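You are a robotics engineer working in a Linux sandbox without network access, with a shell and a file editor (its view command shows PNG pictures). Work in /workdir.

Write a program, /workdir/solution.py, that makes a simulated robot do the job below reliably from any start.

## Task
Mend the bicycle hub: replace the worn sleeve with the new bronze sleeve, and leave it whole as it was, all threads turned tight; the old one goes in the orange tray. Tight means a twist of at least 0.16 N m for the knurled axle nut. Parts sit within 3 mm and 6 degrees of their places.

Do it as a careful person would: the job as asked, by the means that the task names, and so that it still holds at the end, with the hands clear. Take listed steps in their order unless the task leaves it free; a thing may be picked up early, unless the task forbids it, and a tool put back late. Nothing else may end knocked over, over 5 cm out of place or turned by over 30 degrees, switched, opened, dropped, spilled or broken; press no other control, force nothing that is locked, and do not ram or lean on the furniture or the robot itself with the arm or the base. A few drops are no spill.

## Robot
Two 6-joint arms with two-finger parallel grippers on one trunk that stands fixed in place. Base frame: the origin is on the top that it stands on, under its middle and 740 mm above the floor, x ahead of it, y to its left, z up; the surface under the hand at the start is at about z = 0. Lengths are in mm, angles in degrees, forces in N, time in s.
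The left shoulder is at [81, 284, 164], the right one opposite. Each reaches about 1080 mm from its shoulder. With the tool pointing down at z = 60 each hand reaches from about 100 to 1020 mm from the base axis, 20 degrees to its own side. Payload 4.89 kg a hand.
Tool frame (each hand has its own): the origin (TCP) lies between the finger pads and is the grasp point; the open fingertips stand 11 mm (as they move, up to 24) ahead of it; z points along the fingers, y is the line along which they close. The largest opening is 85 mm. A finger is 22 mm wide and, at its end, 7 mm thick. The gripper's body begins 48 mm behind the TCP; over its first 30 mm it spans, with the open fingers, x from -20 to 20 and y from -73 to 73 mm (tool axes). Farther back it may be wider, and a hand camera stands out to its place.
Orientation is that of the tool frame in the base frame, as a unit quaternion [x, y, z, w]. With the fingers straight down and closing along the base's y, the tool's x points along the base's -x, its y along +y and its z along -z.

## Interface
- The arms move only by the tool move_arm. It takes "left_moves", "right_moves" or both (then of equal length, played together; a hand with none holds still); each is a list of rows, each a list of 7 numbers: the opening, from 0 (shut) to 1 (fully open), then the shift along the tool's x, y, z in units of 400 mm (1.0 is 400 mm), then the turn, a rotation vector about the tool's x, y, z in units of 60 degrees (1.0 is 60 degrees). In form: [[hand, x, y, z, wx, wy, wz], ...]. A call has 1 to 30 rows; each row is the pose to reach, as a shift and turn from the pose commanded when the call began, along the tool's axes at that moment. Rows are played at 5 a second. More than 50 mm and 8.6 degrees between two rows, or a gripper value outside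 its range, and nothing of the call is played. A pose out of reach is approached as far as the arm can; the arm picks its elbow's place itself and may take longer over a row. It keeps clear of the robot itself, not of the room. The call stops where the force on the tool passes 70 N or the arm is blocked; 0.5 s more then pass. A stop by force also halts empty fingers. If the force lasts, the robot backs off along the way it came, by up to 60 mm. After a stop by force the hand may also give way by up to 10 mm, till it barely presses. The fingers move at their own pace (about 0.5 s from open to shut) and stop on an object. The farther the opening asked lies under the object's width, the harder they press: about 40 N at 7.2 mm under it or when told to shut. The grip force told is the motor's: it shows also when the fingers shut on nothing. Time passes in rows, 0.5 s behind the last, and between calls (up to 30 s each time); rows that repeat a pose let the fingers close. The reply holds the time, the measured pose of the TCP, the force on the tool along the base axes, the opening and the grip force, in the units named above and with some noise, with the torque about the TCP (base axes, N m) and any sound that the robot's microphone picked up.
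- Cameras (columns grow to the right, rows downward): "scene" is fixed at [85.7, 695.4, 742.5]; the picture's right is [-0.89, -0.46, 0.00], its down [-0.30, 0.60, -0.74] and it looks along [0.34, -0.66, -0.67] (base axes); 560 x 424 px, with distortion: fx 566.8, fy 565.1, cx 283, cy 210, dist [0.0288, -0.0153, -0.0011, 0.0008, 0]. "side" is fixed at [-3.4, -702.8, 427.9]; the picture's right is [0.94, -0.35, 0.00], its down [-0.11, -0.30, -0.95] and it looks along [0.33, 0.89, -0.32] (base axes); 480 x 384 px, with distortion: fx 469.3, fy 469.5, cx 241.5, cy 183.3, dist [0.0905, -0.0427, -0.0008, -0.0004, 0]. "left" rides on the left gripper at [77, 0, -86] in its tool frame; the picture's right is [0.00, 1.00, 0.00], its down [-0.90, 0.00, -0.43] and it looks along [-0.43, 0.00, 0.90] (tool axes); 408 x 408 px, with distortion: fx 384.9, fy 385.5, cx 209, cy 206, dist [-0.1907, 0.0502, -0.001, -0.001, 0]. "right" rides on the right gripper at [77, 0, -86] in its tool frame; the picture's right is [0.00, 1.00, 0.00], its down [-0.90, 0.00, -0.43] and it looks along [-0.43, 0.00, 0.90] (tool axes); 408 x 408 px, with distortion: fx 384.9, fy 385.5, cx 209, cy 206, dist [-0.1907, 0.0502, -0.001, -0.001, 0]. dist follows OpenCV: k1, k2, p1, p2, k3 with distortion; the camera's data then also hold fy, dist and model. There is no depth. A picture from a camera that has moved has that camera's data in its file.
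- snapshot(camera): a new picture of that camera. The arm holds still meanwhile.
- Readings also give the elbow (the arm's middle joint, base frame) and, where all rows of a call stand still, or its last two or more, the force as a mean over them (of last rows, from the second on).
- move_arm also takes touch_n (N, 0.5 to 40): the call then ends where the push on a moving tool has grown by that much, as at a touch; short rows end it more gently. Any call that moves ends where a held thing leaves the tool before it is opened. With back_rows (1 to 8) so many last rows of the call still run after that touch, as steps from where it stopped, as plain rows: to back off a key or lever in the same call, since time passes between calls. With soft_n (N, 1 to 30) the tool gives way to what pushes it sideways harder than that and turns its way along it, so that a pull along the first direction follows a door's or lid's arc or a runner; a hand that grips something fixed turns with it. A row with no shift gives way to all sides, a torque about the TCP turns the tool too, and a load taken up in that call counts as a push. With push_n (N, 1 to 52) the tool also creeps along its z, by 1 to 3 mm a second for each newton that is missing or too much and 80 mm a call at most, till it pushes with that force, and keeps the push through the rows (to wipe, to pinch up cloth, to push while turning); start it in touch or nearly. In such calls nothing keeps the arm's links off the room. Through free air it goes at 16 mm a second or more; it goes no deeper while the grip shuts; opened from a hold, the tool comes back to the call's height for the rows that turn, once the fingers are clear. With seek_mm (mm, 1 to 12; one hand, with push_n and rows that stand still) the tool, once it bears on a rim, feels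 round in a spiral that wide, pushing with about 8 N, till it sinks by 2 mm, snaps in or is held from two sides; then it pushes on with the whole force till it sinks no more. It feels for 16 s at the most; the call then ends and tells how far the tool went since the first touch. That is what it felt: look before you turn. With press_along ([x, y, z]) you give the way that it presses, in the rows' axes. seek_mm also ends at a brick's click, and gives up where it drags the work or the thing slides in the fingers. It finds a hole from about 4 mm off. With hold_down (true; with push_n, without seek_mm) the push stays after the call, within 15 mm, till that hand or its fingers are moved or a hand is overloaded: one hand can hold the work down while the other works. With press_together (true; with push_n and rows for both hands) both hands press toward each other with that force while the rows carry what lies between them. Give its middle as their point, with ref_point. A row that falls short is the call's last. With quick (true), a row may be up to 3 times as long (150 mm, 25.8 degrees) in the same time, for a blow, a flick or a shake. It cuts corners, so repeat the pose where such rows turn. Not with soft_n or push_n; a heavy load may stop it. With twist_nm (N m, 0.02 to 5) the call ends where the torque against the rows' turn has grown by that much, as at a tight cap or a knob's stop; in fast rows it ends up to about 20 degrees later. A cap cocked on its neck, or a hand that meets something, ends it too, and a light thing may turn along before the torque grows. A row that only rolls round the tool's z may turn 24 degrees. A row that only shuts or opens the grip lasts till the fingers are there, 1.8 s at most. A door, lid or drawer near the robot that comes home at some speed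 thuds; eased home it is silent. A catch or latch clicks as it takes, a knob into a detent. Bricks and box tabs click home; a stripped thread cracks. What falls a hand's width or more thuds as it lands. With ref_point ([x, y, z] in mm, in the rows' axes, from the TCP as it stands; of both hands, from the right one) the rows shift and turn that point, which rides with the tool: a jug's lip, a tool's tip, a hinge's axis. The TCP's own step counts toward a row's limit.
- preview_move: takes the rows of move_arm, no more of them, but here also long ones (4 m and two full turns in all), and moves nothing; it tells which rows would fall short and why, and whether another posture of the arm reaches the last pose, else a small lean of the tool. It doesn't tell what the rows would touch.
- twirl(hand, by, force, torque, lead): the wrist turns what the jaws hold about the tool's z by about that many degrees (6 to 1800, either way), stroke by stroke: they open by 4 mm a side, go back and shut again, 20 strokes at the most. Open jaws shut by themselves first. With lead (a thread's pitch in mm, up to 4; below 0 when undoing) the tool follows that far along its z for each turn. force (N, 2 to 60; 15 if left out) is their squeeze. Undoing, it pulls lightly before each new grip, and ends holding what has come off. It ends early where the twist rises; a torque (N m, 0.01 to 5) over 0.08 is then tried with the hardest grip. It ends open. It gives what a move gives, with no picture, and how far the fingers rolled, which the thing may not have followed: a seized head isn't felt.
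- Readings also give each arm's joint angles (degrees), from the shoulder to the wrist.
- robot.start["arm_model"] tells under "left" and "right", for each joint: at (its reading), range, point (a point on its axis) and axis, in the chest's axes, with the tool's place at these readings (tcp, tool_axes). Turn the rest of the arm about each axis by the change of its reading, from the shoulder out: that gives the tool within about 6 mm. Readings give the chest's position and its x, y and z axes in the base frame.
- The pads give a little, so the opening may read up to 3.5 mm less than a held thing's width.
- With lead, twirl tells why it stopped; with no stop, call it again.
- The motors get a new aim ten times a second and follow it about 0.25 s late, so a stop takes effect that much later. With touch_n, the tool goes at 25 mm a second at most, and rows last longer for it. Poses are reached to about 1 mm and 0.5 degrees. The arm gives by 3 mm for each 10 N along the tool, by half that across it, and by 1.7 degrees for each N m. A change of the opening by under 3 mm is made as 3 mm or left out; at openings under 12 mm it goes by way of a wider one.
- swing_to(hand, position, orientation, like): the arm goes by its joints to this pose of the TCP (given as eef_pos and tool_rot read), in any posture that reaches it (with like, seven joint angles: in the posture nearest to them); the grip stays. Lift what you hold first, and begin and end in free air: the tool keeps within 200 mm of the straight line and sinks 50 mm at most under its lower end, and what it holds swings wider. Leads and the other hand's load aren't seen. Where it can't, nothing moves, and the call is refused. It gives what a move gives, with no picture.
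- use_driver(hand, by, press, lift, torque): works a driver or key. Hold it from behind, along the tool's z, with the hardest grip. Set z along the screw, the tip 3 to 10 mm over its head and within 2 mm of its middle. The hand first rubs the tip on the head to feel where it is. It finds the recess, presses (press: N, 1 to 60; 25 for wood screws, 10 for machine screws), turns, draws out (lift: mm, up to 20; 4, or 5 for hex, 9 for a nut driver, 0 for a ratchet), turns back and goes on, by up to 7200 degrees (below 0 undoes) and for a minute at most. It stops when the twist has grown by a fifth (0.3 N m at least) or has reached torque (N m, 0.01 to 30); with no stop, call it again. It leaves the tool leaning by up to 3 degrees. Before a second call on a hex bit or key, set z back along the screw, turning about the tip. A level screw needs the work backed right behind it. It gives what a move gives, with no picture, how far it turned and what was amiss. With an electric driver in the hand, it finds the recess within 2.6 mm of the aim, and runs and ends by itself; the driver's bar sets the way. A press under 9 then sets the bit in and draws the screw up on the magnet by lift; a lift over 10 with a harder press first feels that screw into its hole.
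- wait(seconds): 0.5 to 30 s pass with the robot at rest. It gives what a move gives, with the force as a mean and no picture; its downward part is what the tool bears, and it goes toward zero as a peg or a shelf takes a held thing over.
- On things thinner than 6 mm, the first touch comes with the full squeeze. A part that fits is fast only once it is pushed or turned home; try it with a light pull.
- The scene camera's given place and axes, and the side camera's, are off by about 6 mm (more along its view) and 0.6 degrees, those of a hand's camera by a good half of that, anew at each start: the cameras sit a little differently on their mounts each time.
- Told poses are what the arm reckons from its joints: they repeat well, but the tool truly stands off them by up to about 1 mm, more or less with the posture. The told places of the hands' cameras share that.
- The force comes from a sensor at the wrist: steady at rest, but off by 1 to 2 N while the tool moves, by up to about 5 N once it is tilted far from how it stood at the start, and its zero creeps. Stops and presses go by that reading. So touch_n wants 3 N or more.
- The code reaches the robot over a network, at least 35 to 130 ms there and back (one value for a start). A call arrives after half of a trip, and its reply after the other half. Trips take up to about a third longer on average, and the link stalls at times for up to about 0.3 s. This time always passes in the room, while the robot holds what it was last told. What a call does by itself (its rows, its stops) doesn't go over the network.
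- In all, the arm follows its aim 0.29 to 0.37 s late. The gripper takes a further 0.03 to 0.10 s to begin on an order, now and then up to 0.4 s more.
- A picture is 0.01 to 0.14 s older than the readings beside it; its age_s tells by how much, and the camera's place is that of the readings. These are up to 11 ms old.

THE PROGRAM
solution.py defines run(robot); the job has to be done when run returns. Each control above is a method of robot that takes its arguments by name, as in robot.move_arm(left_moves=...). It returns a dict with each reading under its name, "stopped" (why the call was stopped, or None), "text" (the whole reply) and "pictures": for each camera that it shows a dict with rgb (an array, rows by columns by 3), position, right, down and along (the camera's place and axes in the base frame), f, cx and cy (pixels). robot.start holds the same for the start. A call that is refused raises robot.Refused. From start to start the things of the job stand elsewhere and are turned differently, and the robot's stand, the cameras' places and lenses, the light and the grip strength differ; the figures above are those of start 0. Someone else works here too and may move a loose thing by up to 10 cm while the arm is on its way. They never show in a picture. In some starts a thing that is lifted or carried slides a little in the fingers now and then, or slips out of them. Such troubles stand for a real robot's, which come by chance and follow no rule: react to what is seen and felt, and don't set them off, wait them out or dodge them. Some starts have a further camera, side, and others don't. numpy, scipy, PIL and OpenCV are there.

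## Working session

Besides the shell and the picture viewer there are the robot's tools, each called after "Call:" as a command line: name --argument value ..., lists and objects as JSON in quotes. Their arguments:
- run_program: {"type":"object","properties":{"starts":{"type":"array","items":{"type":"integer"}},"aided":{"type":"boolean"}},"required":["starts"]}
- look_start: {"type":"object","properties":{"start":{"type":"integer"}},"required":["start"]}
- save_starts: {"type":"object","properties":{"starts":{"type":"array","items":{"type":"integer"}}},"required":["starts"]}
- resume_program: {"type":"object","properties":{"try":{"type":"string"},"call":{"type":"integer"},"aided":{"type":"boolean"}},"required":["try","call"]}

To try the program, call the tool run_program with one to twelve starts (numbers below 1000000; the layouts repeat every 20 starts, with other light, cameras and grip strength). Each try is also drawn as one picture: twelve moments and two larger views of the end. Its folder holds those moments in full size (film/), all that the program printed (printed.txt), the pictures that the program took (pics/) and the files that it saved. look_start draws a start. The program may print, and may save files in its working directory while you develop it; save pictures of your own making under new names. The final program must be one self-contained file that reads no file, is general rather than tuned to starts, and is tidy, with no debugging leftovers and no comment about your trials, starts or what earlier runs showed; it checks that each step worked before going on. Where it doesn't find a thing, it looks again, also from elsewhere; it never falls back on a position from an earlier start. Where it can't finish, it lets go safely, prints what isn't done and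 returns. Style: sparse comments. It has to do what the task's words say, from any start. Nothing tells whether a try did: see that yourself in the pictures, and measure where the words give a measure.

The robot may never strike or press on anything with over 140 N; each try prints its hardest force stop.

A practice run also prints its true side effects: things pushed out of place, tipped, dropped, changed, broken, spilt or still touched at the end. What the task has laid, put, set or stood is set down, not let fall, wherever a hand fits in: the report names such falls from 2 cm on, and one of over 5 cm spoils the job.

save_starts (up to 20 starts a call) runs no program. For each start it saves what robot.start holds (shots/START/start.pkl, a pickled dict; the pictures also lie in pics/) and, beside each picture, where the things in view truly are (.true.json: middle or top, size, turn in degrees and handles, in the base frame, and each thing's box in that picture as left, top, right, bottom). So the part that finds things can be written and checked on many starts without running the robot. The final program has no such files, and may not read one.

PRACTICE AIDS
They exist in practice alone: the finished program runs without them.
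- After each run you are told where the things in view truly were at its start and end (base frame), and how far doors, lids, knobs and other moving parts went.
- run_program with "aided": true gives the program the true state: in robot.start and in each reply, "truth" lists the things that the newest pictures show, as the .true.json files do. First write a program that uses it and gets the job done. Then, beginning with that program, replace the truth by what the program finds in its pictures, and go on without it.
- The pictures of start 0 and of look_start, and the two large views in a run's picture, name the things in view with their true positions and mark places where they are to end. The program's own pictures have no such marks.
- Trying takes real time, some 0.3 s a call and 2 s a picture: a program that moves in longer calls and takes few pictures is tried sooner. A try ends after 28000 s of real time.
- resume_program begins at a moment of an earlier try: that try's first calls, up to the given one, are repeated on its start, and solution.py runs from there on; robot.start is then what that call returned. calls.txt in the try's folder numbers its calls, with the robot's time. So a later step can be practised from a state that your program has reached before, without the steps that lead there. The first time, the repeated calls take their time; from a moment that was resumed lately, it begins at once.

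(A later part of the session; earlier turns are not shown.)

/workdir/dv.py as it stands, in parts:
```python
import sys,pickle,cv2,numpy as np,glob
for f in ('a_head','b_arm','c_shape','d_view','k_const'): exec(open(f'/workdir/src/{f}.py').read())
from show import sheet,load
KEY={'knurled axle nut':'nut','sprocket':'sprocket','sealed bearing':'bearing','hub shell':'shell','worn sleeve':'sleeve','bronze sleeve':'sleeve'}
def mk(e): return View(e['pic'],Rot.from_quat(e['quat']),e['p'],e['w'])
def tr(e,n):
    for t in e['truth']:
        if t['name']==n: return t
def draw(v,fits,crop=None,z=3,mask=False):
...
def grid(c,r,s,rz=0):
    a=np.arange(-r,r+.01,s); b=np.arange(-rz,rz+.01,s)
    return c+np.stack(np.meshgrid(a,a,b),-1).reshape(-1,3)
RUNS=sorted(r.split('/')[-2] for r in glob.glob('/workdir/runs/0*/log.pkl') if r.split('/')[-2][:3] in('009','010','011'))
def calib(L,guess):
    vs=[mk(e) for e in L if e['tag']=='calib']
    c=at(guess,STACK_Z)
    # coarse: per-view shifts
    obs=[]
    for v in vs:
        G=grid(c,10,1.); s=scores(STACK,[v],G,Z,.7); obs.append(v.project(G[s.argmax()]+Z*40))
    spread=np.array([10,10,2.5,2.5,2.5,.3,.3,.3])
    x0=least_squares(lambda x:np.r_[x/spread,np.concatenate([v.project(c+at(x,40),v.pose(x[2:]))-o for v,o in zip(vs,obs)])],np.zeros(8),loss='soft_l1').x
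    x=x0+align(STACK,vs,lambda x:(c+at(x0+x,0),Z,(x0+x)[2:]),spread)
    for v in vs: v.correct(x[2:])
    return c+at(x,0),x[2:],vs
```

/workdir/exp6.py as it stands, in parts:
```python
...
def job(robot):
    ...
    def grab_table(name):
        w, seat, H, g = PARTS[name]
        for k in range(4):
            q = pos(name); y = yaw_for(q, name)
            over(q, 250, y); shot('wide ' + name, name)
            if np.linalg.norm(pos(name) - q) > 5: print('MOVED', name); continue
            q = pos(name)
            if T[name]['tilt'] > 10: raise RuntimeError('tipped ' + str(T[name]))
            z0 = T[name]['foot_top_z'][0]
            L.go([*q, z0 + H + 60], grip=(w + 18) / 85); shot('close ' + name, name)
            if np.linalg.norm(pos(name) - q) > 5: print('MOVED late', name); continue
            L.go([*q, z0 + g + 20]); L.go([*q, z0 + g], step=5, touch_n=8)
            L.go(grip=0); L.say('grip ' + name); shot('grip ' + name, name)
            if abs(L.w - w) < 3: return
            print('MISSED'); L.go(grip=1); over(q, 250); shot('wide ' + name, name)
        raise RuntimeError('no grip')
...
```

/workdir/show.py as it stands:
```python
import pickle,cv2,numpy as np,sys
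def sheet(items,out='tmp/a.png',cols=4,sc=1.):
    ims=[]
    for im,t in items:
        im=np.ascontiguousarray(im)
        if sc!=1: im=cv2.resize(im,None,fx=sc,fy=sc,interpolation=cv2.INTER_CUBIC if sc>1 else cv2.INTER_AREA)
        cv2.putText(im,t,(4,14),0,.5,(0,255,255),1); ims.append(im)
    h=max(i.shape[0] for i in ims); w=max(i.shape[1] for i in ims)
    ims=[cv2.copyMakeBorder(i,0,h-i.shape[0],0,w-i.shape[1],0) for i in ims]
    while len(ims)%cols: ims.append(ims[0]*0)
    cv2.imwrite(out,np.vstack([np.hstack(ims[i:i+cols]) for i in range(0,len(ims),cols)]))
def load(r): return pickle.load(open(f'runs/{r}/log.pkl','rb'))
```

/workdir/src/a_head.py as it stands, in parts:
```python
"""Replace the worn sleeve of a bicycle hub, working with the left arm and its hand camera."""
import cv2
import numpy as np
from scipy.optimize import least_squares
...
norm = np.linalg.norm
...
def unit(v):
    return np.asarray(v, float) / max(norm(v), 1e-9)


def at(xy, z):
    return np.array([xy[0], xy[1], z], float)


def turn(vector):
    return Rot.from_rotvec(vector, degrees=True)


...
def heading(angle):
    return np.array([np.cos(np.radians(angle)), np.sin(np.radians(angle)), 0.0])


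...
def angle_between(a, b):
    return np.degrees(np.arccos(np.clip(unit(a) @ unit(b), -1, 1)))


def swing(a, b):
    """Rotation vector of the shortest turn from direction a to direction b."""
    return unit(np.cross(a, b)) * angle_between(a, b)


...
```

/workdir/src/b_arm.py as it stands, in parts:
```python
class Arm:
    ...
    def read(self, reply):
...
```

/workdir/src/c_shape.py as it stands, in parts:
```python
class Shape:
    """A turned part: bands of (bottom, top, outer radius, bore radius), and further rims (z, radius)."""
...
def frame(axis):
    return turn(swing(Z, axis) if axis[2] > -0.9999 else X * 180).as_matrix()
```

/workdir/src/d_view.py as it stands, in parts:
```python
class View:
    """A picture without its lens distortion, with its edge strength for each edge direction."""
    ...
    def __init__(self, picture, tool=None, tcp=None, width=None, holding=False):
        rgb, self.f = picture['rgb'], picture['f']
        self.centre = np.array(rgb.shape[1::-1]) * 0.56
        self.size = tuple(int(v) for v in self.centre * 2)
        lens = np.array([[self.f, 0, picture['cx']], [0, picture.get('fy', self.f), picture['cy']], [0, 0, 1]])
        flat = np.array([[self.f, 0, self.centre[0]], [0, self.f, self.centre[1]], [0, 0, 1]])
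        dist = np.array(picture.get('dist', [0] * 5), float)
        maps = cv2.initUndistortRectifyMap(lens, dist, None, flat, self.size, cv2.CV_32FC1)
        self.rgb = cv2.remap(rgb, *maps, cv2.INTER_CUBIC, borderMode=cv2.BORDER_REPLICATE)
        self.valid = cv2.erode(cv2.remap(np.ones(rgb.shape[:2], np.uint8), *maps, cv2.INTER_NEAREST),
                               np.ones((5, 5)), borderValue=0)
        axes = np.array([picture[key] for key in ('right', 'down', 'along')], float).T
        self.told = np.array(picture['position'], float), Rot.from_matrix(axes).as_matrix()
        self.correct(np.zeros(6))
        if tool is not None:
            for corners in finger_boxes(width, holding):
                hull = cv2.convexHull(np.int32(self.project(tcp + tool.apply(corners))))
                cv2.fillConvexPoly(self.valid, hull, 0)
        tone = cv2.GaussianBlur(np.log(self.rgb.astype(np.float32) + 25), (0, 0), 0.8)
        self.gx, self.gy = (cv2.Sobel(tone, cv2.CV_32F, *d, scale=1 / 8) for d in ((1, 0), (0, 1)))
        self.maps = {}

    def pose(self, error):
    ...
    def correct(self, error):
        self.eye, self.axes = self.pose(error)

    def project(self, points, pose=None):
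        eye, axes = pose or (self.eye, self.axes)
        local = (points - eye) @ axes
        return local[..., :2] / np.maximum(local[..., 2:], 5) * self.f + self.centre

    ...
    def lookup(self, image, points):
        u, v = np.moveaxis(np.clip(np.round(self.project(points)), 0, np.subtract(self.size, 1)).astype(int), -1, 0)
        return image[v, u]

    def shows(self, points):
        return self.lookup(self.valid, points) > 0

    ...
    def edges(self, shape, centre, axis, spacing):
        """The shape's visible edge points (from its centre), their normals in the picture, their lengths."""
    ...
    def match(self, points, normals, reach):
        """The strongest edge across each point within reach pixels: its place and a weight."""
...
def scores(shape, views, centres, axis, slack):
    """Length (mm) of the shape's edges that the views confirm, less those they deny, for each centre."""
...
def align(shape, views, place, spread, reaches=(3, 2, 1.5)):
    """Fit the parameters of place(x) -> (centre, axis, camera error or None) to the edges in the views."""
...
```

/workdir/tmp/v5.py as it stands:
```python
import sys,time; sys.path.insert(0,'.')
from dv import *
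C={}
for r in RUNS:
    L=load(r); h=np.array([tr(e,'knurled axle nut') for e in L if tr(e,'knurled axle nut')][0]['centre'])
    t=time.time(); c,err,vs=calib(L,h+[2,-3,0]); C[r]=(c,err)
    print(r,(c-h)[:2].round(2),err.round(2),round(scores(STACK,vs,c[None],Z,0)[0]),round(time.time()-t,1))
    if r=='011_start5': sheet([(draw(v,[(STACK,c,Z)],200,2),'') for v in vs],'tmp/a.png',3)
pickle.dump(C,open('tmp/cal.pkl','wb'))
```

View /workdir/tmp/a.png

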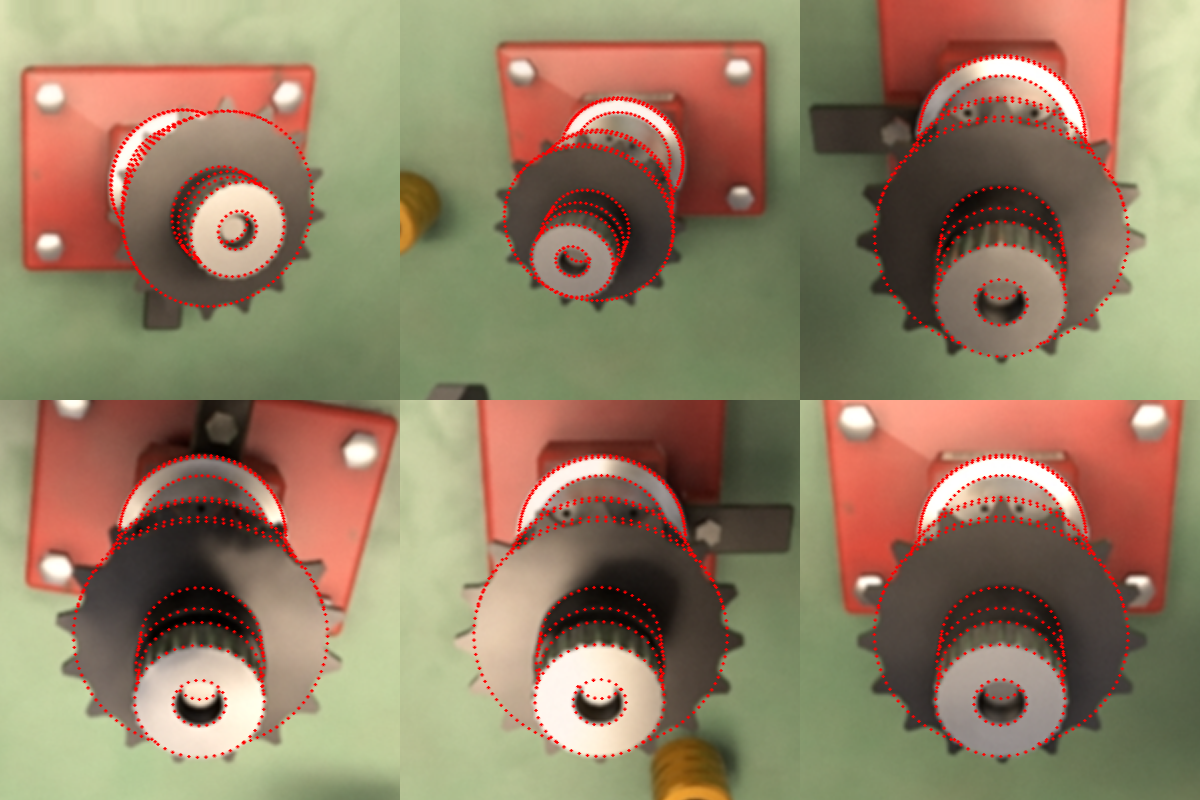

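```bash
cd /workdir && rm -f tmp/a.png && cat > tmp/v6.py <<'E'
import sys,time; sys.path.insert(0,'.')
from dv import *
C=pickle.load(open('tmp/cal.pkl','rb'))
def rimstats(sh,items,name):
    # items: (view, centre, axis)
    acc={tuple(r):[] for r in sh.rims}
    for v,c,a in items:
        A=frame(a); p,n,l=v.edges(sh,c,a,1.5); q=p@A; r=norm(q[:,:2],axis=1)
        px,w=v.match(c+p,n,2.5); u=v.project(c+p); d=((px-u)*n).sum(1)
        rad=(q*[1,1,0]/r[:,None])@A.T
        jr=((v.project(c+p+rad*.2)-u)*n).sum(1)/.2; jz=((v.project(c+p+a*.2)-u)*n).sum(1)/.2
        ok=v.shows(c+p)
        for k in acc:
            m=(abs(q[:,2]-k[0])<1e-3)&(abs(r-k[1])<1e-3)&ok
            acc[k].append(np.c_[jr,jz,d,w*np.sqrt(l),w][m])
    for k,v in acc.items():
        v=np.concatenate(v)
        if len(v)<60: continue
        x=least_squares(lambda x:np.r_[(v[:,:2]@x-v[:,2])*v[:,3],x*[1,3]],[0,0],loss='cauchy',f_scale=.3).x
        print(name,'z %.1f r %.1f -> z %.2f r %.2f  n %d w %.2f'%(k[0]+sh.height/2,k[1],k[0]+sh.height/2+x[1],k[1]+x[0],len(v),v[:,4].mean()))
items={k:[] for k in list(SHAPES)+['stack']}
for r in RUNS[::2] if len(sys.argv)<2 else RUNS:
    L=load(r); hub,err=C[r]
    for e in L:
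        kind,_,n=e['tag'].partition(' ')
        if kind=='calib' and e['p'][2]<250: v=mk(e); v.correct(err); items['stack'].append((v,hub,Z))
        if kind not in('close','set','tipped','wide') or not tr(e,n): continue
        t=tr(e,n); sh=SHAPES[KEY[n]]
        if t['tilt'] not in (0,180) or abs(t['foot_top_z'][0])>.5 or (kind=='wide' and n!='hub shell'): continue
        v=mk(e); v.correct(err); a=Z if t['tilt']==0 else -Z; c=at(t['centre'],sh.height/2)
        G=grid(c,3,.5); c=G[scores(sh,[v],G,a,.3).argmax()]
        x=align(sh,[v],lambda x:(c+at(x,0),a,None),np.array([2.,2]))
        v.maps={}; items[KEY[n]].append((v,c+at(x,0),a))
rimstats(STACK,items['stack'],'stack')
for k in SHAPES: rimstats(SHAPES[k],items[k],k)
sheet([(draw(v,[(SHAPES[k],c,a)],150,3 if k not in('shell','sprocket') else 2),k) for k in SHAPES for v,c,a in [items[k][i] for i in (1,4,6)]],'tmp/a.png',5)
E
python3 tmp/v6.py
```

```text
stack z 0.0 r 27.5 -> z 4.27 r 27.95  n 2686 w 0.88
stack z 3.0 r 21.7 -> z 6.01 r 22.56  n 1644 w 0.75
stack z 3.0 r 27.5 -> z 4.51 r 27.99  n 2765 w 0.87
stack z 49.0 r 27.5 -> z 52.80 r 28.14  n 1968 w 0.63
stack z 52.0 r 27.5 -> z 52.78 r 28.08  n 1856 w 0.62
stack z 76.0 r 30.5 -> z 76.78 r 30.40  n 2598 w 0.44
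stack z 79.0 r 14.5 -> z 78.47 r 14.68  n 1486 w 0.72
stack z 79.0 r 30.5 -> z 78.30 r 30.37  n 5634 w 0.47
stack z 91.0 r 14.5 -> z 90.95 r 14.82  n 1763 w 0.72
stack z 96.0 r 5.5 -> z 96.05 r 5.47  n 470 w 0.46
stack z 96.0 r 13.5 -> z 96.33 r 13.43  n 1410 w 0.79
stack z 107.0 r 5.5 -> z 107.17 r 5.11  n 1296 w 0.76
stack z 107.0 r 13.5 -> z 107.27 r 13.46  n 2880 w 0.83
nut z 0.0 r 5.5 -> z 0.64 r 5.24  n 184 w 0.75
nut z 0.0 r 10.3 -> z -4.65 r 10.55  n 141 w 0.44
nut z 4.0 r 10.3 -> z 4.04 r 10.42  n 75 w 0.47
nut z 4.0 r 13.5 -> z 4.05 r 13.47  n 654 w 0.68
nut z 15.0 r 5.5 -> z 14.95 r 5.09  n 466 w 0.84
nut z 15.0 r 13.5 -> z 14.99 r 13.44  n 1046 w 0.83
sprocket z 0.0 r 5.5 -> z -0.04 r 6.02  n 108 w 0.60
sprocket z 5.0 r 30.5 -> z 5.11 r 30.39  n 1217 w 0.41
sprocket z 8.0 r 14.5 -> z 7.39 r 14.82  n 685 w 0.66
sprocket z 8.0 r 30.5 -> z 7.48 r 30.44  n 2549 w 0.41
sprocket z 20.0 r 5.5 -> z 20.36 r 5.26  n 594 w 0.81
sprocket z 20.0 r 14.5 -> z 20.15 r 14.41  n 1399 w 0.71
bearing z 0.0 r 5.5 -> z 0.43 r 5.72  n 241 w 0.75
bearing z 0.0 r 15.5 -> z 0.11 r 15.70  n 764 w 0.70
bearing z 12.0 r 5.5 -> z 11.22 r 5.54  n 413 w 0.79
bearing z 12.0 r 15.5 -> z 12.14 r 15.49  n 1048 w 0.81
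bearing z 0.0 r 8.3 -> z -0.26 r 8.87  n 190 w 0.84
bearing z 0.0 r 13.0 -> z -0.32 r 12.87  n 290 w 0.87
bearing z 12.0 r 8.3 -> z 12.28 r 8.56  n 494 w 0.83
bearing z 12.0 r 13.0 -> z 12.31 r 13.21  n 754 w 0.83
shell z 0.0 r 19.5 -> z 0.00 r 20.03  n 65 w 0.86
shell z 6.0 r 27.5 -> z 9.44 r 27.91  n 1127 w 0.85
shell z 9.0 r 21.7 -> z 11.47 r 22.46  n 715 w 0.72
shell z 9.0 r 27.5 -> z 9.72 r 27.94  n 1254 w 0.84
shell z 55.0 r 5.5 -> z 57.02 r 5.18  n 226 w 0.58
shell z 55.0 r 27.5 -> z 56.32 r 27.87  n 1117 w 0.73
shell z 58.0 r 21.0 -> z 57.55 r 21.33  n 857 w 0.58
shell z 58.0 r 27.5 -> z 57.49 r 27.82  n 2210 w 0.70
shell z 65.0 r 5.5 -> z 65.78 r 5.34  n 567 w 0.83
shell z 65.0 r 17.5 -> z 64.33 r 17.61  n 982 w 0.69
shell z 68.0 r 17.5 -> z 68.34 r 17.39  n 1590 w 0.62
shell z 68.0 r 21.0 -> z 68.55 r 21.02  n 1880 w 0.74
sleeve z 0.0 r 16.5 -> z 3.28 r 16.33  n 206 w 0.58
sleeve z 36.0 r 9.0 -> z 36.16 r 8.68  n 246 w 0.84
sleeve z 36.0 r 16.5 -> z 36.20 r 16.59  n 438 w 0.80
sleeve z 9.0 r 16.5 -> z 9.01 r 16.60  n 206 w 0.63
sleeve z 18.0 r 16.5 -> z 17.94 r 16.54  n 206 w 0.62
sleeve z 27.0 r 16.5 -> z 26.97 r 16.58  n 207 w 0.66Traceback (most recent call last):
  File "/workdir/tmp/v6.py", line 36, in <module>
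    sheet([(draw(v,[(SHAPES[k],c,a)],150,3 if k not in('shell','sprocket') else 2),k) for k in SHAPES for v,c,a in [items[k][i] for i in (1,4,6)]],'tmp/a.png',5)
                                                                                                                    ~~~~~~~~^^^
IndexError: list index out of range
```

View /workdir/tmp/a.png

```text
The path /workdir/tmp/a.png does not exist. Please provide a valid path.
```

```bash
cd /workdir && rm -f tmp/a.png && cat > src/k_const.py <<'E'
EDGE_FLOOR = 0.02
SHAPES = dict(
 nut=Shape([(0, 4, 10.5, 5.2), (4, 15, 13.45, 5.2)]),
 sprocket=Shape([(0, 4.5, 17, 5.3), (4.5, 7.5, 30.4, 5.3), (7.5, 20, 14.5, 5.3)]),
 bearing=Shape([(0, 12, 15.5, 5.4)], [(z, r) for z in (0, 12) for r in (8.6, 13.1)]),
 shell=Shape([(0, 7.5, 22.5, 20), (7.5, 10.5, 27.8, 20), (10.5, 55, 22, 20), (55, 58, 27.8, 5.3), (58, 65.3, 21.1, 5.3), (65.3, 68, 21.1, 17.5)]),
 sleeve=Shape([(0, 36, 16.5, 8.8)], [(z, 16.5) for z in (9, 18, 27)]))
STACK = Shape([(0, 3, 27.8, 0), (3, 47.5, 22, 0), (47.5, 50.5, 27.8, 0), (50.5, 74, 21, 0), (74, 77, 30.4, 0), (77, 89.5, 14.5, 0), (94.5, 105.5, 13.45, 5.2)])
STACK_Z = 49.5 + 105.5 / 2
E
sed -i 's/spread=np.array(\[10,10,2.5,2.5,2.5,.3,.3,.3\])/spread=np.array([10,10,2.5,2.5,4.5,.35,.35,.35])/; s/G=grid(c,10,1.)/G=grid(c,14,1.)/' dv.py; sed -i 's/for i in (1,4,6)/for i in (0,2,-1)/' tmp/v6.py; python3 tmp/v5.py | cut -c1-75 | tail -12; python3 tmp/v6.py all
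```

```text
010_start8 [-0.12  0.59] [-0.98 -1.82  5.13  0.09 -0.24 -0.05] 167 5.3
010_start9 [1.05 0.05] [-0.38  0.56  6.49 -0.25 -0.07  0.05] 179 4.6
011_start2 [-0.19  0.64] [-0.5   2.91 -1.14 -0.2  -0.16 -0.17] 187 3.0
011_start23 [ 0.19 -0.38] [-0.32  1.9  -2.42 -0.2   0.39 -0.43] 190 3.9
011_start25 [ 0.25 -0.22] [-4.38 -0.49  4.31 -0.02 -0.24 -0.05] 188 3.7
011_start3 [ 0.34 -0.36] [-0.01 -0.08 -1.64 -0.87 -0.08  0.03] 179 4.1
011_start4 [ 0.86 -0.29] [-2.84  3.25  3.97 -0.63 -0.28  0.36] 159 3.8
011_start43 [-0.17 -0.32] [-1.01  1.71  4.48 -0.47 -0.01 -0.04] 157 3.1
011_start45 [ 0.35 -0.05] [-1.37 -1.74  3.05 -0.16 -0.25  0.31] 160 3.1
011_start5 [ 0.39 -0.18] [ 1.73 -1.66 -9.93 -0.74 -0.28  0.31] 195 3.0
011_start7 [ 0.32 -0.35] [-2.22  1.55 -4.14 -0.15 -0.13 -0.26] 175 3.0
011_start9 [1.   0.09] [-0.66  0.68  6.1  -0.24  0.02  0.03] 181 3.4
stack z 0.0 r 27.8 -> z 2.50 r 28.01  n 5405 w 0.90
stack z 3.0 r 22.0 -> z 4.55 r 22.61  n 3282 w 0.76
stack z 3.0 r 27.8 -> z 2.71 r 28.03  n 5510 w 0.89
stack z 47.5 r 27.8 -> z 51.22 r 28.20  n 4107 w 0.61
stack z 50.5 r 27.8 -> z 50.95 r 28.07  n 3923 w 0.62
stack z 74.0 r 30.4 -> z 74.40 r 30.22  n 5216 w 0.43
stack z 77.0 r 14.5 -> z 76.84 r 14.68  n 2976 w 0.74
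stack z 77.0 r 30.4 -> z 76.58 r 30.30  n 11254 w 0.47
stack z 89.5 r 14.5 -> z 89.29 r 14.83  n 3541 w 0.71
stack z 94.5 r 5.2 -> z 91.67 r 6.45  n 842 w 0.44
stack z 94.5 r 13.4 -> z 94.55 r 13.37  n 2815 w 0.80
stack z 105.5 r 5.2 -> z 105.52 r 5.08  n 2400 w 0.81
stack z 105.5 r 13.4 -> z 105.65 r 13.44  n 5760 w 0.84
nut z 0.0 r 5.2 -> z 0.65 r 5.25  n 271 w 0.70
nut z 0.0 r 10.5 -> z -1.39 r 10.10  n 169 w 0.50
nut z 4.0 r 10.5 -> z 4.03 r 10.42  n 75 w 0.48
nut z 4.0 r 13.4 -> z 4.06 r 13.41  n 1188 w 0.67
nut z 15.0 r 5.2 -> z 14.97 r 5.06  n 882 w 0.91
nut z 15.0 r 13.4 -> z 14.98 r 13.42  n 2125 w 0.84
sprocket z 0.0 r 5.3 -> z 0.06 r 6.04  n 216 w 0.68
sprocket z 0.0 r 17.0 -> z 0.10 r 16.82  n 225 w 0.46
sprocket z 4.5 r 17.0 -> z 0.32 r 16.85  n 109 w 0.51
sprocket z 4.5 r 30.4 -> z 5.01 r 30.40  n 2359 w 0.40
sprocket z 7.5 r 14.5 -> z 8.10 r 14.91  n 1118 w 0.69
sprocket z 7.5 r 30.4 -> z 7.24 r 30.39  n 4247 w 0.41
sprocket z 20.0 r 5.3 -> z 20.47 r 5.21  n 966 w 0.83
sprocket z 20.0 r 14.5 -> z 20.10 r 14.36  n 2294 w 0.71
bearing z 0.0 r 5.4 -> z 0.35 r 5.70  n 335 w 0.65
bearing z 0.0 r 15.5 -> z 0.11 r 15.73  n 1186 w 0.65
bearing z 12.0 r 5.4 -> z 11.00 r 5.51  n 737 w 0.75
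bearing z 12.0 r 15.5 -> z 12.03 r 15.46  n 1930 w 0.81
bearing z 0.0 r 8.6 -> z -0.22 r 8.86  n 200 w 0.87
bearing z 0.0 r 13.1 -> z -0.22 r 12.86  n 290 w 0.87
bearing z 12.0 r 8.6 -> z 12.11 r 8.53  n 1040 w 0.85
bearing z 12.0 r 13.1 -> z 12.09 r 13.22  n 1508 w 0.84
shell z 0.0 r 20.0 -> z -0.00 r 19.95  n 100 w 0.91
shell z 7.5 r 27.8 -> z 10.31 r 27.88  n 2098 w 0.85
shell z 10.5 r 22.0 -> z 12.17 r 22.55  n 1351 w 0.78
shell z 10.5 r 27.8 -> z 10.31 r 27.88  n 2333 w 0.88
shell z 55.0 r 5.3 -> z 55.09 r 5.43  n 381 w 0.53
shell z 55.0 r 27.8 -> z 54.58 r 27.79  n 2055 w 0.72
shell z 58.0 r 21.1 -> z 57.07 r 21.23  n 1586 w 0.61
shell z 58.0 r 27.8 -> z 57.40 r 27.82  n 4073 w 0.75
shell z 65.3 r 5.3 -> z 66.00 r 5.41  n 988 w 0.86
shell z 65.3 r 17.5 -> z 64.60 r 17.55  n 1831 w 0.68
shell z 68.0 r 17.5 -> z 68.64 r 17.31  n 2923 w 0.61
shell z 68.0 r 21.1 -> z 68.39 r 21.22  n 3495 w 0.74
sleeve z 0.0 r 8.8 -> z -0.00 r 8.66  n 70 w 0.79
sleeve z 0.0 r 16.5 -> z 3.38 r 16.31  n 414 w 0.59
sleeve z 36.0 r 8.8 -> z 36.07 r 8.64  n 480 w 0.86
sleeve z 36.0 r 16.5 -> z 36.20 r 16.57  n 876 w 0.79
sleeve z 9.0 r 16.5 -> z 9.20 r 16.70  n 414 w 0.60
sleeve z 18.0 r 16.5 -> z 18.06 r 16.60  n 414 w 0.60
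sleeve z 27.0 r 16.5 -> z 26.98 r 16.60  n 415 w 0.63
```

View /workdir/tmp/a.png

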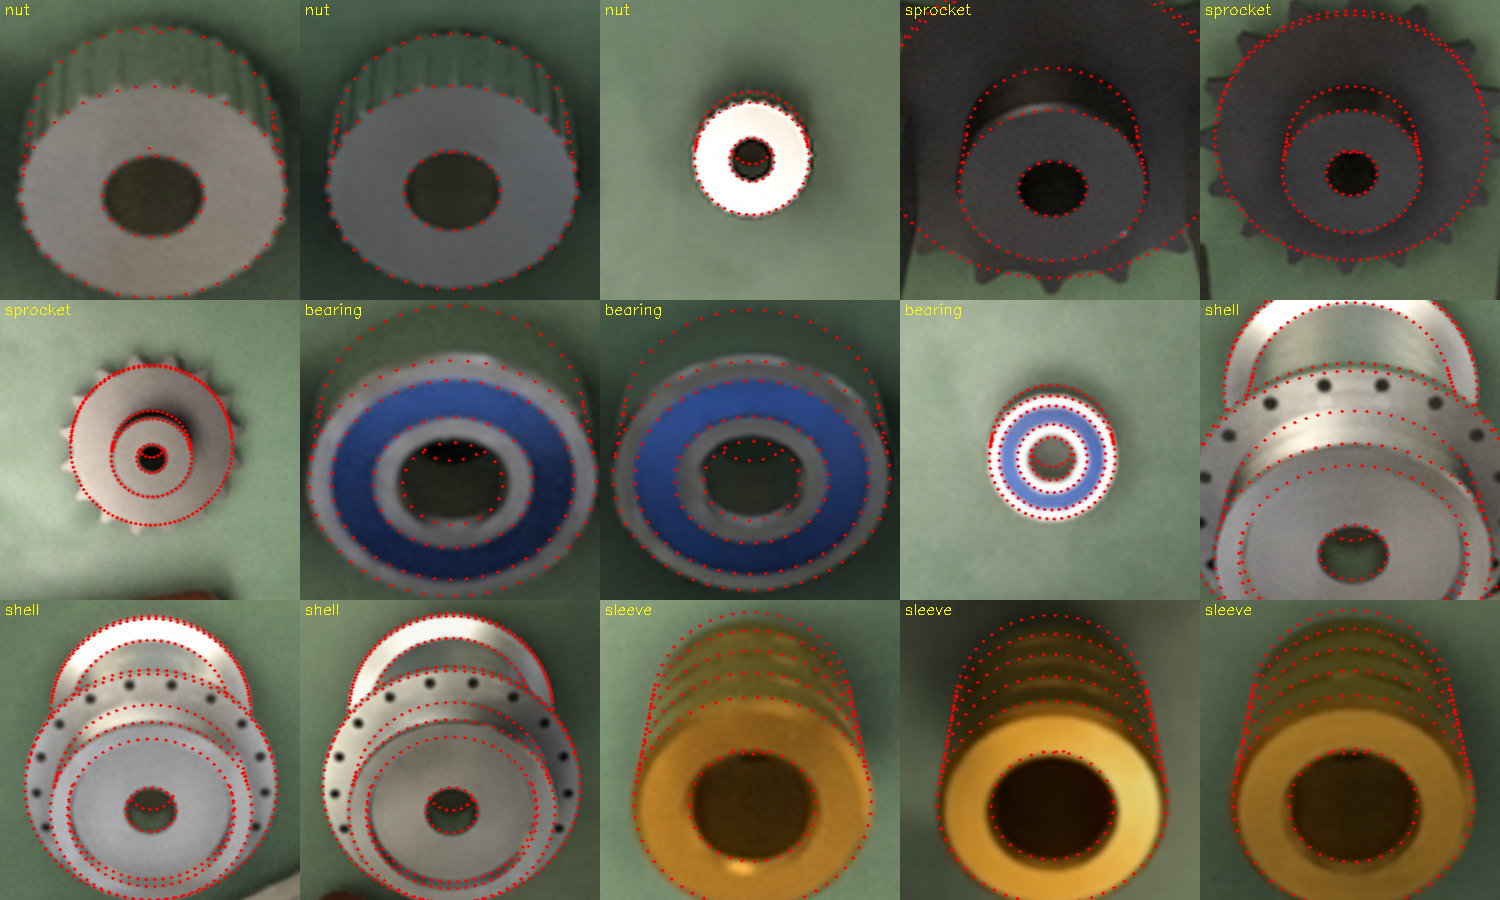

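```bash
cd /workdir && cat > tmp/v7.py <<'E'
import sys,time; sys.path.insert(0,'.')
from dv import *
C=pickle.load(open('tmp/cal.pkl','rb'))
S={}
def add(k,v,P):
    P=P[v.shows(P)]
    if len(P)<5: return
    hsv=cv2.cvtColor(cv2.GaussianBlur(v.rgb,(0,0),1).astype(np.float32)/255,cv2.COLOR_RGB2HSV); x=v.lookup(hsv,P); x[:,0]=(x[:,0]+60)%360-60
    S.setdefault(k,[]).append(x if k in('table','leaf','tray','plate') else np.median(x,0)[None])
for r in RUNS:
    L=load(r); hub,err=C[r]
    for e in L:
        kind,_,n=e['tag'].partition(' ')
        if kind=='survey':
            v=mk(e); v.correct(err); t=tr(e,'orange tray')
            if t: add('tray',v,grid(at(t.get('top',t.get('centre')),10),35,5))
            add('plate',v,hub*[1,1,0]+np.array([[x,y,8] for x in(-35,-33,-31) for y in range(-30,30,4)]))
            G=grid(np.array([230,100,0.]),130,6); G=G[(norm((G-hub)[:,:2],axis=1)>150)]
            for t in e['truth']:
                if t['name']!='hub leaflet': G=G[norm(G[:,:2]-t.get('top',t.get('centre'))[:2],axis=1)>100]
            add('table',v,G[(G[:,0]<330)&(norm(G-[60,420,0],axis=1)>260)])
            t=tr(e,'hub leaflet')
            if t: a=t['yaw']+90; add('leaf',v,np.array([at(t['centre'],10)-heading(a)*88+heading(a+90)*k for k in range(-200,200,5)]))
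        if 'sleeve' in n and kind in('wide','close','tipped','left','stack') and tr(e,n):
            v=mk(e); v.correct(err); c=np.array(tr(e,n)['centre'])
            if tr(e,n)['tilt']<5: add(n+' top',v,np.array([c+Z*18+heading(a)*12.5 for a in range(0,360,15)]))
            add(n+' side',v,np.array([c+Z*z+heading(bearing(v.eye-c)+a)*16 for a in range(-50,50,15) for z in(-8,0,8)]))
for k,x in S.items():
    x=np.concatenate(x); print(k,len(x)); print(np.percentile(x,[0,1,10,50,90,99,100],axis=0).T.round(2))
E
python3 tmp/v7.py
```

```text
plate 2352
[[-2.000e+01  3.690e+00  5.330e+00  1.064e+01  4.000e+01  1.200e+02
   2.700e+02]
 [ 0.000e+00  1.000e-02  1.000e-01  3.800e-01  5.300e-01  5.600e-01
   5.800e-01]
 [ 1.700e-01  2.800e-01  5.300e-01  6.700e-01  9.600e-01  1.000e+00
   1.000e+00]]
table 11604
[[4.5000e+01 6.0000e+01 7.8330e+01 1.0714e+02 1.3385e+02 1.3862e+02
  1.4276e+02]
 [2.0000e-02 9.0000e-02 1.6000e-01 1.8000e-01 2.3000e-01 2.8000e-01
  2.9000e-01]
 [3.3000e-01 4.2000e-01 5.1000e-01 5.8000e-01 8.1000e-01 1.0000e+00
  1.0000e+00]]
leaf 1361
[[5.000e+00 7.830e+00 2.053e+01 4.047e+01 4.889e+01 7.000e+01 7.385e+01]
 [6.000e-02 7.000e-02 1.200e-01 1.900e-01 3.200e-01 5.200e-01 5.700e-01]
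 [3.100e-01 3.300e-01 4.700e-01 7.500e-01 8.800e-01 9.700e-01 1.000e+00]]
tray 11539
[[14.42 15.69 16.64 17.81 21.82 24.   25.2 ]
 [ 0.49  0.51  0.59  0.68  0.75  0.78  0.92]
 [ 0.46  0.63  0.74  0.89  1.    1.    1.  ]]
worn sleeve top 28
[[20.34 20.39 20.75 22.54 23.35 24.24 24.33]
 [ 0.41  0.41  0.42  0.5   0.55  0.55  0.55]
 [ 0.29  0.29  0.3   0.39  0.5   0.55  0.55]]
worn sleeve side 28
[[17.59 17.6  17.94 20.19 22.41 24.85 25.  ]
 [ 0.49  0.49  0.52  0.63  0.86  0.88  0.88]
 [ 0.21  0.21  0.25  0.34  0.54  0.63  0.64]]
bronze sleeve top 36
[[33.82 33.85 34.64 36.91 39.3  57.61 59.02]
 [ 0.07  0.22  0.72  0.76  0.8   0.82  0.83]
 [ 0.45  0.46  0.53  0.66  0.9   1.    1.  ]]
bronze sleeve side 36
[[23.2  23.26 24.08 46.   56.29 63.77 65.81]
 [ 0.4   0.41  0.45  0.65  0.75  0.79  0.8 ]
 [ 0.23  0.23  0.27  0.35  0.48  0.59  0.61]]
```

```bash
cd /workdir && cat > src/c_shape.py <<'E'

def frame(axis):
    return turn(swing(Z, axis) if axis[2] > -0.9999 else X * 180).as_matrix()


def ring(radius, z, spacing):
    a = np.linspace(0, 2 * np.pi, int(2 * np.pi * radius / spacing) + 4, endpoint=False)
    return np.c_[radius * np.cos(a), radius * np.sin(a), np.full(len(a), z)]


def lattice(low, high, spacing):
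    sides = [np.linspace(a, b, int(np.ceil(abs(b - a) / spacing)) + 1) for a, b in zip(low, high)]
    return np.stack(np.meshgrid(*sides), axis=-1).reshape(-1, 3)


class Shape:
    """A turned part: bands of (bottom, top, outer radius, bore radius) and marks of (height, radius).

    Its own axes have their origin at half its height. Teeth stand out from the widest band.
    """

    def __init__(self, bands, marks=(), teeth=0.0):
        bands = np.array(bands, float)
        self.height = bands[:, 1].max()
        self.bands = bands - [self.height / 2, self.height / 2, 0, 0]
        self.solid = self.bands.copy()
        self.solid[bands[:, 2].argmax(), 2] += teeth
        self.radius = self.solid[:, 2].max()
        self.skin = np.concatenate([ring(r, z, 8) for low, high, r, _ in self.solid
                                    for z in np.linspace(low, high, int((high - low) / 12) + 2)])
        self.rims = [(z - self.height / 2, r, 0) for z, r in marks]
        for band in self.bands:
            for end, face in ((0, -1), (1, 1)):
                shared = self.bands[self.bands[:, 1 - end] == band[end], 2:]
                for r, one_sided in ((band[2], band[1] - band[0] < 3.5), (band[3], True)):
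                    if r > 0 and r not in shared:
                        self.rims.append((band[end], r, face * one_sided))

    def depth(self, points, bands):
        r, z = norm(points[..., :2], axis=-1)[..., None], points[..., 2:]
        low, high, outer, bore = bands.T
        return np.minimum(np.minimum(z - low, high - z), np.minimum(outer - r, r - bore)).max(axis=-1)

    def distance(self, points, centre, axis):
        return -self.depth((points - centre) @ frame(axis), self.solid)

    def rest_height(self, axis):
        """How far the centre stands above the lowest point."""
        return (self.solid[:, 2:3] * norm(axis[:2]) - self.solid[:, :2] * axis[2]).max()

    def outline(self, eye, spacing):
        """Points and tangents of the edges that are seen from eye."""
        points = [ring(r, z, spacing) for z, r, face in self.rims if face * (eye[2] - z) >= 0]
        tangents = [np.cross(Z, p) / norm(p[0, :2]) for p in points]
        for low, high, r, _ in self.bands:
            if norm(eye[:2]) > r + 1 and high - low > 3.5:
                z = np.arange(low + spacing / 2, high, spacing)
                for side in (1, -1):
                    edge = heading(bearing(eye) + side * np.degrees(np.arccos(r / norm(eye[:2]))))
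                    points.append(edge * r + np.outer(z, Z))
                    tangents.append(np.tile(Z, (len(z), 1)))
        points, tangents = np.concatenate(points), np.concatenate(tangents)
        rays = (eye - points) / norm(eye - points, axis=1)[:, None]
        way = points[:, None] + rays[:, None] * np.arange(0.9, self.height + self.radius, 2.0)[:, None]
        seen = self.depth(way, self.bands).max(axis=1) < 0.15
        return points[seen], tangents[seen]


class Part:
    """A loose part. seat: height of its foot on the hub. width, above: its grip along the axis, with the
    TCP that far above its foot. waist: (height, half length, diameter) of the band for other grips."""

    def __init__(self, name, shape, seat, width, above, waist, two_way=False, hues=None):
        self.name, self.shape, self.width, self.two_way, self.hues = name, shape, width, two_way, hues
        self.home = seat + shape.height / 2
        self.above = above - shape.height / 2
        self.waist = (waist[0] - shape.height / 2, *waist[1:])
        self.centre, self.axis = None, Z

    @property
    def tilt(self):
        return angle_between(self.axis, Z)


def make_parts():
    nut = Shape([(0, 4, 10.4, 5.1), (4, 15, 13.45, 5.1)])
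    sprocket = Shape([(0, 4.5, 16.9, 5.3), (4.5, 7.5, 30.4, 5.3), (7.5, 20, 14.5, 5.3)], teeth=3.6)
    bearing = Shape([(0, 12, 15.5, 5.5)], [(z, r) for z in (0, 12) for r in (8.6, 13.1)])
    shell = Shape([(0, 7.5, 22.5, 20), (7.5, 10.5, 27.9, 20), (10.5, 54.7, 22.2, 20), (54.7, 57.7, 27.9, 5.4),
                   (57.7, 65.3, 21.2, 5.4), (65.3, 68.3, 21.2, 17.5)])
    sleeve = Shape([(0, 36, 16.55, 8.7)], [(z, 16.55) for z in (9, 18, 27)])
    return (Part('axle nut', nut, 140, 27, 26, (9.5, 5.5, 27)),
            Part('sprocket', sprocket, 119, 29, 32.5, (6, 1.5, 67)),
            Part('bearing', bearing, 107, 31, 28.5, (6, 6, 31), two_way=True),
            Part('hub shell', shell, 42, 42, 80.5, (32.5, 22, 44)),
            Part('worn sleeve', sleeve, 54, 33, 49.5, (18, 18, 33), two_way=True, hues=(8, 29)),
            Part('bronze sleeve', sleeve, 54, 33, 49.5, (18, 18, 33), two_way=True, hues=(29, 62)))


STACK = Shape([(0, 3, 27.9, 0), (3, 47.6, 22.2, 0), (47.6, 50.6, 27.9, 0), (50.6, 74, 21, 0), (74, 77, 30.3, 0),
               (77, 89.5, 14.6, 0), (94.5, 105.5, 13.45, 5.1)])
STACK_MIDDLE = 155 - STACK.height / 2

E
cat > src/k_const.py <<'E'
EDGE_FLOOR = 0.02
PARTS = dict(zip(['knurled axle nut','sprocket','sealed bearing','hub shell','worn sleeve','bronze sleeve'], make_parts()))
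STACK_Z = STACK_MIDDLE
E
cat > src/e_find.py <<'E'

Sighting = namedtuple('Sighting', 'score quality centre axis')


def sighting(shape, views, centre, axis):
    """quality is the score's share of the edge length; edges that are out of sight count for nothing."""
    score = scores(shape, views, centre[None], axis, 0.3)[0]
    length = np.mean([view.edges(shape, centre, axis, 1.5)[2].sum() for view in views])
    return Sighting(score, score / length, centre, axis)


def best_places(shape, views, centres, axis, slack, tile=80.0):
    """The best of the centres in each tile of space."""
    tiles = np.unique(np.floor((centres - centres.min(axis=0)) / tile), axis=0, return_inverse=True)[1].ravel()
    for k in range(tiles.max() + 1):
        group = centres[tiles == k]
        score = scores(shape, views, group, axis, slack)
        yield Sighting(score.max(), 0, group[score.argmax()], axis)


def leaders(found, count, apart=6.0, turned=25.0):
    kept = []
    for one in sorted(found, key=lambda s: -s.score):
        if all(norm(one.centre - s.centre) > apart or angle_between(one.axis, s.axis) > turned for s in kept):
            kept.append(one)
        if len(kept) == count:
            break
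    return kept


def polish(shape, views, centre, axis, reach, resting):
    """Fit a pose closely. A resting part keeps its height and its tilt."""
    around = np.array([reach, reach, 0 if resting else reach])
    if resting:
        axes = [axis] if abs(axis[2]) > 0.99 else [turn(Z * a).apply(axis) for a in (-6, 0, 6)]
    else:
        axes = [axis] + [frame(axis) @ unit(Z + heading(a) * 0.16) for a in range(0, 360, 60)]
    centres = lattice(centre - around, centre + around, 1.0 if resting else 1.5)
    _, _, centre, axis = leaders([s for a in axes for s in best_places(shape, views, centres, a, 0.7)], 1)[0]
    if resting:
        def place(x):
            return centre + at(x, 0), turn(Z * x[2]).apply(axis), None
        x = align(shape, views, place, np.array([2.0, 2, 5]))
    else:
        def place(x):
            return centre + x[:3], frame(axis) @ turn(at(x[3:], 0)).apply(Z), None
        x = align(shape, views, place, np.array([3.0, 3, 3, 8, 8]), (4, 3, 2, 1.5))
    return sighting(shape, views, *place(x)[:2])


def resting_axes(part, step):
    axes = [Z] if part.two_way else [Z, -Z]
    if part.shape.radius < 2 * part.shape.height * 0.8 or part.two_way:
        axes += [heading(a) for a in range(0, 180 if part.two_way else 360, step)]
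    return axes


def any_axes(part):
    k = np.arange(110) + 0.5
    z, a = 1 - k / 55, np.radians(137.5 * k)
    axes = np.c_[np.sqrt(1 - z * z) * np.cos(a), np.sqrt(1 - z * z) * np.sin(a), z]
    return axes[z > 0] if part.two_way else axes


def has_colour(part, views, seen):
    if part.hues is None:
        return True
    points = seen.centre + part.shape.skin * 0.8 @ frame(seen.axis).T
    hue, saturation, _ = np.concatenate([view.lookup(view.hsv, points[view.shows(points)]) for view in views]).T
    hue = hue[saturation > 0.36]
    return len(hue) > 0.3 * len(saturation) and part.hues[0] < np.median(hue) < part.hues[1]

E
python3 - <<'E'
s=open('/workdir/src/d_view.py').read()
s=s.replace("""        self.maps = {}
""","""        self.hsv = cv2.cvtColor(cv2.GaussianBlur(self.rgb, (0, 0), 1).astype(np.float32) / 255, cv2.COLOR_RGB2HSV)
        self.maps = {}
""")
open('/workdir/src/d_view.py','w').write(s)
s=open('/workdir/src/a_head.py').read()
s=s.replace("import cv2\n","from collections import namedtuple\n\nimport cv2\n")
open('/workdir/src/a_head.py','w').write(s)
s=open('/workdir/dv.py').read()
s=s.replace("'d_view',","'d_view','e_find',").replace("def mk(e): return View(e['pic'],Rot.from_quat(e['quat']),e['p'],e['w'])","def mk(e,holding=False): return View(e['pic'],Rot.from_quat(e['quat']),e['p'],e['w'],holding)")
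open('/workdir/dv.py','w').write(s)
E
python3 tmp/v5.py | tail -3
cat > tmp/v8.py <<'E'
import sys,time; sys.path.insert(0,'.')
from dv import *
C=pickle.load(open('tmp/cal.pkl','rb'))
# identity / pose confusion with two views
def rest(part,vs,c,rad):
    F=[]
    for a in resting_axes(part,20):
        z=part.shape.rest_height(a); G=lattice(at(c,z)-[rad,rad,0],at(c,z)+[rad,rad,0],2.5)
        F+=best_places(part.shape,vs,G,a,1.5)
    return sorted([polish(part.shape,vs,s.centre,s.axis,2,True) for s in leaders(F,4)],key=lambda s:-s.score)
for r in RUNS[int(sys.argv[1])::2]:
    L=load(r); hub,err=C[r]
    for i,e in enumerate(L):
        kind,_,n=e['tag'].partition(' ')
        if kind=='close' and r[-1] in '036' or kind=='tipped' and L[i-1]['tag']==e['tag'] and (i+1==len(L) or L[i+1]['tag']!=e['tag']):
            t=tr(e,n)
            if not t or t['foot_top_z'][0]>2: continue
            vs=[mk(L[i-1]),mk(e)]; [v.correct(err) for v in vs]; out=''
            for m,P in PARTS.items():
                if m=='worn sleeve' and n!=m or m=='bronze sleeve' and n=='worn sleeve': continue
                t0=time.time(); R=rest(P,vs,t['centre'],10); s=R[0]
                if m==n:
                    alt=[q for q in R if angle_between(q.axis,s.axis)>40]
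                    head='%s %-6s %-8s tilt %3d/%3d err %.1f s %3d q %.2f alt %3d col %d | '%(r[4:],kind,n[-8:],t['tilt'],angle_between(s.axis,Z),norm(s.centre-t['centre']),s.score,s.quality,alt[0].score if alt else -1,has_colour(P,vs,s))
                else: out+='%s %d %.2f '%(m.split()[-1][:3],s.score,s.quality)
            print(head+out,flush=True)
E
export OMP_NUM_THREADS=1; (time python3 tmp/v8.py 0 > tmp/o0.txt) 2>&1 | grep real & python3 tmp/v8.py 1 > tmp/o1.txt; wait; cat tmp/o0.txt tmp/o1.txt | sort -k3,3 -s
```

```text
011_start5 [ 0.39 -0.16] [ 1.72 -1.51 -9.72 -0.7  -0.27  0.25] 180 3.3
011_start7 [ 0.33 -0.36] [-2.19  1.55 -3.93 -0.15 -0.14 -0.27] 174 3.1
011_start9 [0.98 0.1 ] [-0.5   0.64  6.42 -0.23 -0.02  0.01] 180 3.2
real	0m49.720s
start0 close   bearing tilt   0/  0 err 0.2 s 256 q 0.74 alt  22 col 1 | nut 116 0.41 spr 1 0.00 she -146 -0.27 sle 59 0.15 
start13 close   bearing tilt   0/  0 err 1.0 s 236 q 0.69 alt  20 col 1 | nut 118 0.41 spr -6 -0.02 she -198 -0.28 sle 41 0.10 
start10 close   bearing tilt   0/  0 err 1.1 s 273 q 0.80 alt  20 col 1 | nut 106 0.37 spr -6 -0.02 she -141 -0.33 sle 45 0.11 
start10 close   bearing tilt   0/  0 err 1.2 s 271 q 0.79 alt  28 col 1 | nut 94 0.53 spr -18 -0.05 she -142 -0.35 sle 21 0.05 
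start0 close  axle nut tilt   0/  0 err 1.1 s 107 q 0.60 alt  21 col 1 | spr -60 -0.16 bea 34 0.10 she -147 -0.36 sle -9 -0.02 
start13 close  axle nut tilt   0/  0 err 1.0 s 120 q 0.67 alt  30 col 1 | spr -70 -0.18 bea 38 0.11 she -173 -0.42 sle -46 -0.11 
start10 close  axle nut tilt   0/  0 err 0.9 s 121 q 0.68 alt  20 col 1 | spr -64 -0.17 bea 42 0.12 she -149 -0.36 sle -15 -0.04 
start25 tipped  bearing tilt 180/  0 err 0.9 s 249 q 0.72 alt   3 col 1 | nut 101 0.35 spr -32 -0.09 she -193 -0.36 sle 24 0.06 
start7 tipped  bearing tilt 180/  0 err 1.2 s 230 q 0.67 alt   1 col 1 | nut 104 0.36 spr -32 -0.08 she -192 -0.38 sle 28 0.07 
start0 close  e sleeve tilt   0/  0 err 0.5 s 236 q 0.59 alt  13 col 1 | nut 58 0.33 spr 25 0.06 bea 92 0.35 she -107 -0.25 
start13 close  e sleeve tilt   0/  0 err 1.3 s 245 q 0.61 alt  14 col 1 | nut 57 0.32 spr 9 0.02 bea 92 0.34 she -132 -0.28 
start10 close  e sleeve tilt   0/  0 err 0.3 s 239 q 0.59 alt  29 col 1 | nut 39 0.22 spr -2 -0.01 bea 109 0.41 she -139 -0.20 
start3 close  e sleeve tilt   0/  0 err 0.5 s 236 q 0.58 alt  23 col 1 | nut 49 0.28 spr 3 0.01 bea 84 0.32 she -136 -0.34 
start0 close  sprocket tilt   0/  0 err 0.8 s  72 q 0.19 alt  13 col 1 | nut 44 0.25 bea 17 0.05 she -102 -0.18 sle -9 -0.02 
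start0 close  sprocket tilt   0/  0 err 0.4 s  82 q 0.22 alt  -5 col 1 | nut 32 0.18 bea 17 0.05 she -103 -0.20 sle -2 -0.01 
start13 close  sprocket tilt   0/  0 err 1.1 s  93 q 0.24 alt  10 col 1 | nut 52 0.30 bea 35 0.10 she -140 -0.26 sle -2 -0.01 
start10 close  sprocket tilt   0/  0 err 1.0 s 100 q 0.26 alt  -7 col 1 | nut 40 0.23 bea 38 0.11 she -129 -0.32 sle 12 0.03 
start10 close  sprocket tilt   0/  0 err 1.0 s 104 q 0.28 alt  -8 col 1 | nut 50 0.28 bea 39 0.11 she -131 -0.32 sle 3 0.01 
start0 close  ub shell tilt   0/  0 err 1.1 s 389 q 0.55 alt 188 col 1 | nut -20 -0.12 spr -16 -0.04 bea -20 -0.08 sle -14 -0.05 
start13 close  ub shell tilt   0/  0 err 1.1 s -69 q -0.10 alt -82 col 1 | nut -61 -0.38 spr -145 -0.39 bea -103 -0.39 sle -128 -0.37 
start13 close  ub shell tilt   0/  0 err 1.1 s 413 q 0.58 alt 212 col 1 | nut -13 -0.07 spr -17 -0.05 bea 0 -0.00 sle -9 -0.03 
start10 close  ub shell tilt   0/  0 err 0.3 s 381 q 0.53 alt 153 col 1 | nut -12 -0.06 spr -31 -0.08 bea -19 -0.08 sle -20 -0.06 
start2 tipped axle nut tilt   0/  0 err 0.5 s  85 q 0.48 alt -30 col 1 | spr -90 -0.23 bea -9 -0.03 she -255 -0.54 sle -22 -0.06 
start25 tipped axle nut tilt 180/  0 err 0.7 s  97 q 0.54 alt  73 col 1 | spr -92 -0.22 bea 40 0.12 she -238 -0.49 sle -11 -0.03 
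start45 tipped axle nut tilt  90/ 90 err 1.2 s   2 q 0.02 alt -27 col 1 | spr -155 -0.40 bea -38 -0.15 she -276 -0.57 sle -116 -0.29 
start23 tipped axle nut tilt   0/  0 err 0.7 s  78 q 0.44 alt -10 col 1 | spr -102 -0.27 bea 8 0.02 she -242 -0.51 sle -22 -0.06 
start43 tipped axle nut tilt   0/  0 err 1.3 s  72 q 0.41 alt -33 col 1 | spr -116 -0.28 bea -15 -0.05 she -269 -0.55 sle -12 -0.03 
start25 tipped sprocket tilt   0/  0 err 0.3 s  24 q 0.06 alt -14 col 1 | nut 8 0.05 bea -18 -0.07 she -155 -0.29 sle -24 -0.06 
start7 tipped sprocket tilt   0/  0 err 1.4 s  32 q 0.08 alt   0 col 1 | nut 29 0.17 bea -13 -0.05 she -195 -0.35 sle -8 -0.02 
start23 tipped sprocket tilt 180/180 err 0.8 s -52 q -0.13 alt -112 col 1 | nut -40 -0.23 bea -70 -0.27 she -148 -0.26 sle -95 -0.24 
start25 tipped ub shell tilt  90/ 90 err 1.3 s -29 q -0.05 alt -68 col 1 | nut 5 0.03 spr -101 -0.25 bea 29 0.12 sle -15 -0.04 
start7 tipped ub shell tilt  90/ 90 err 4.1 s  46 q 0.09 alt  24 col 1 | nut -4 -0.02 spr -85 -0.21 bea 24 0.09 sle -26 -0.08 
```

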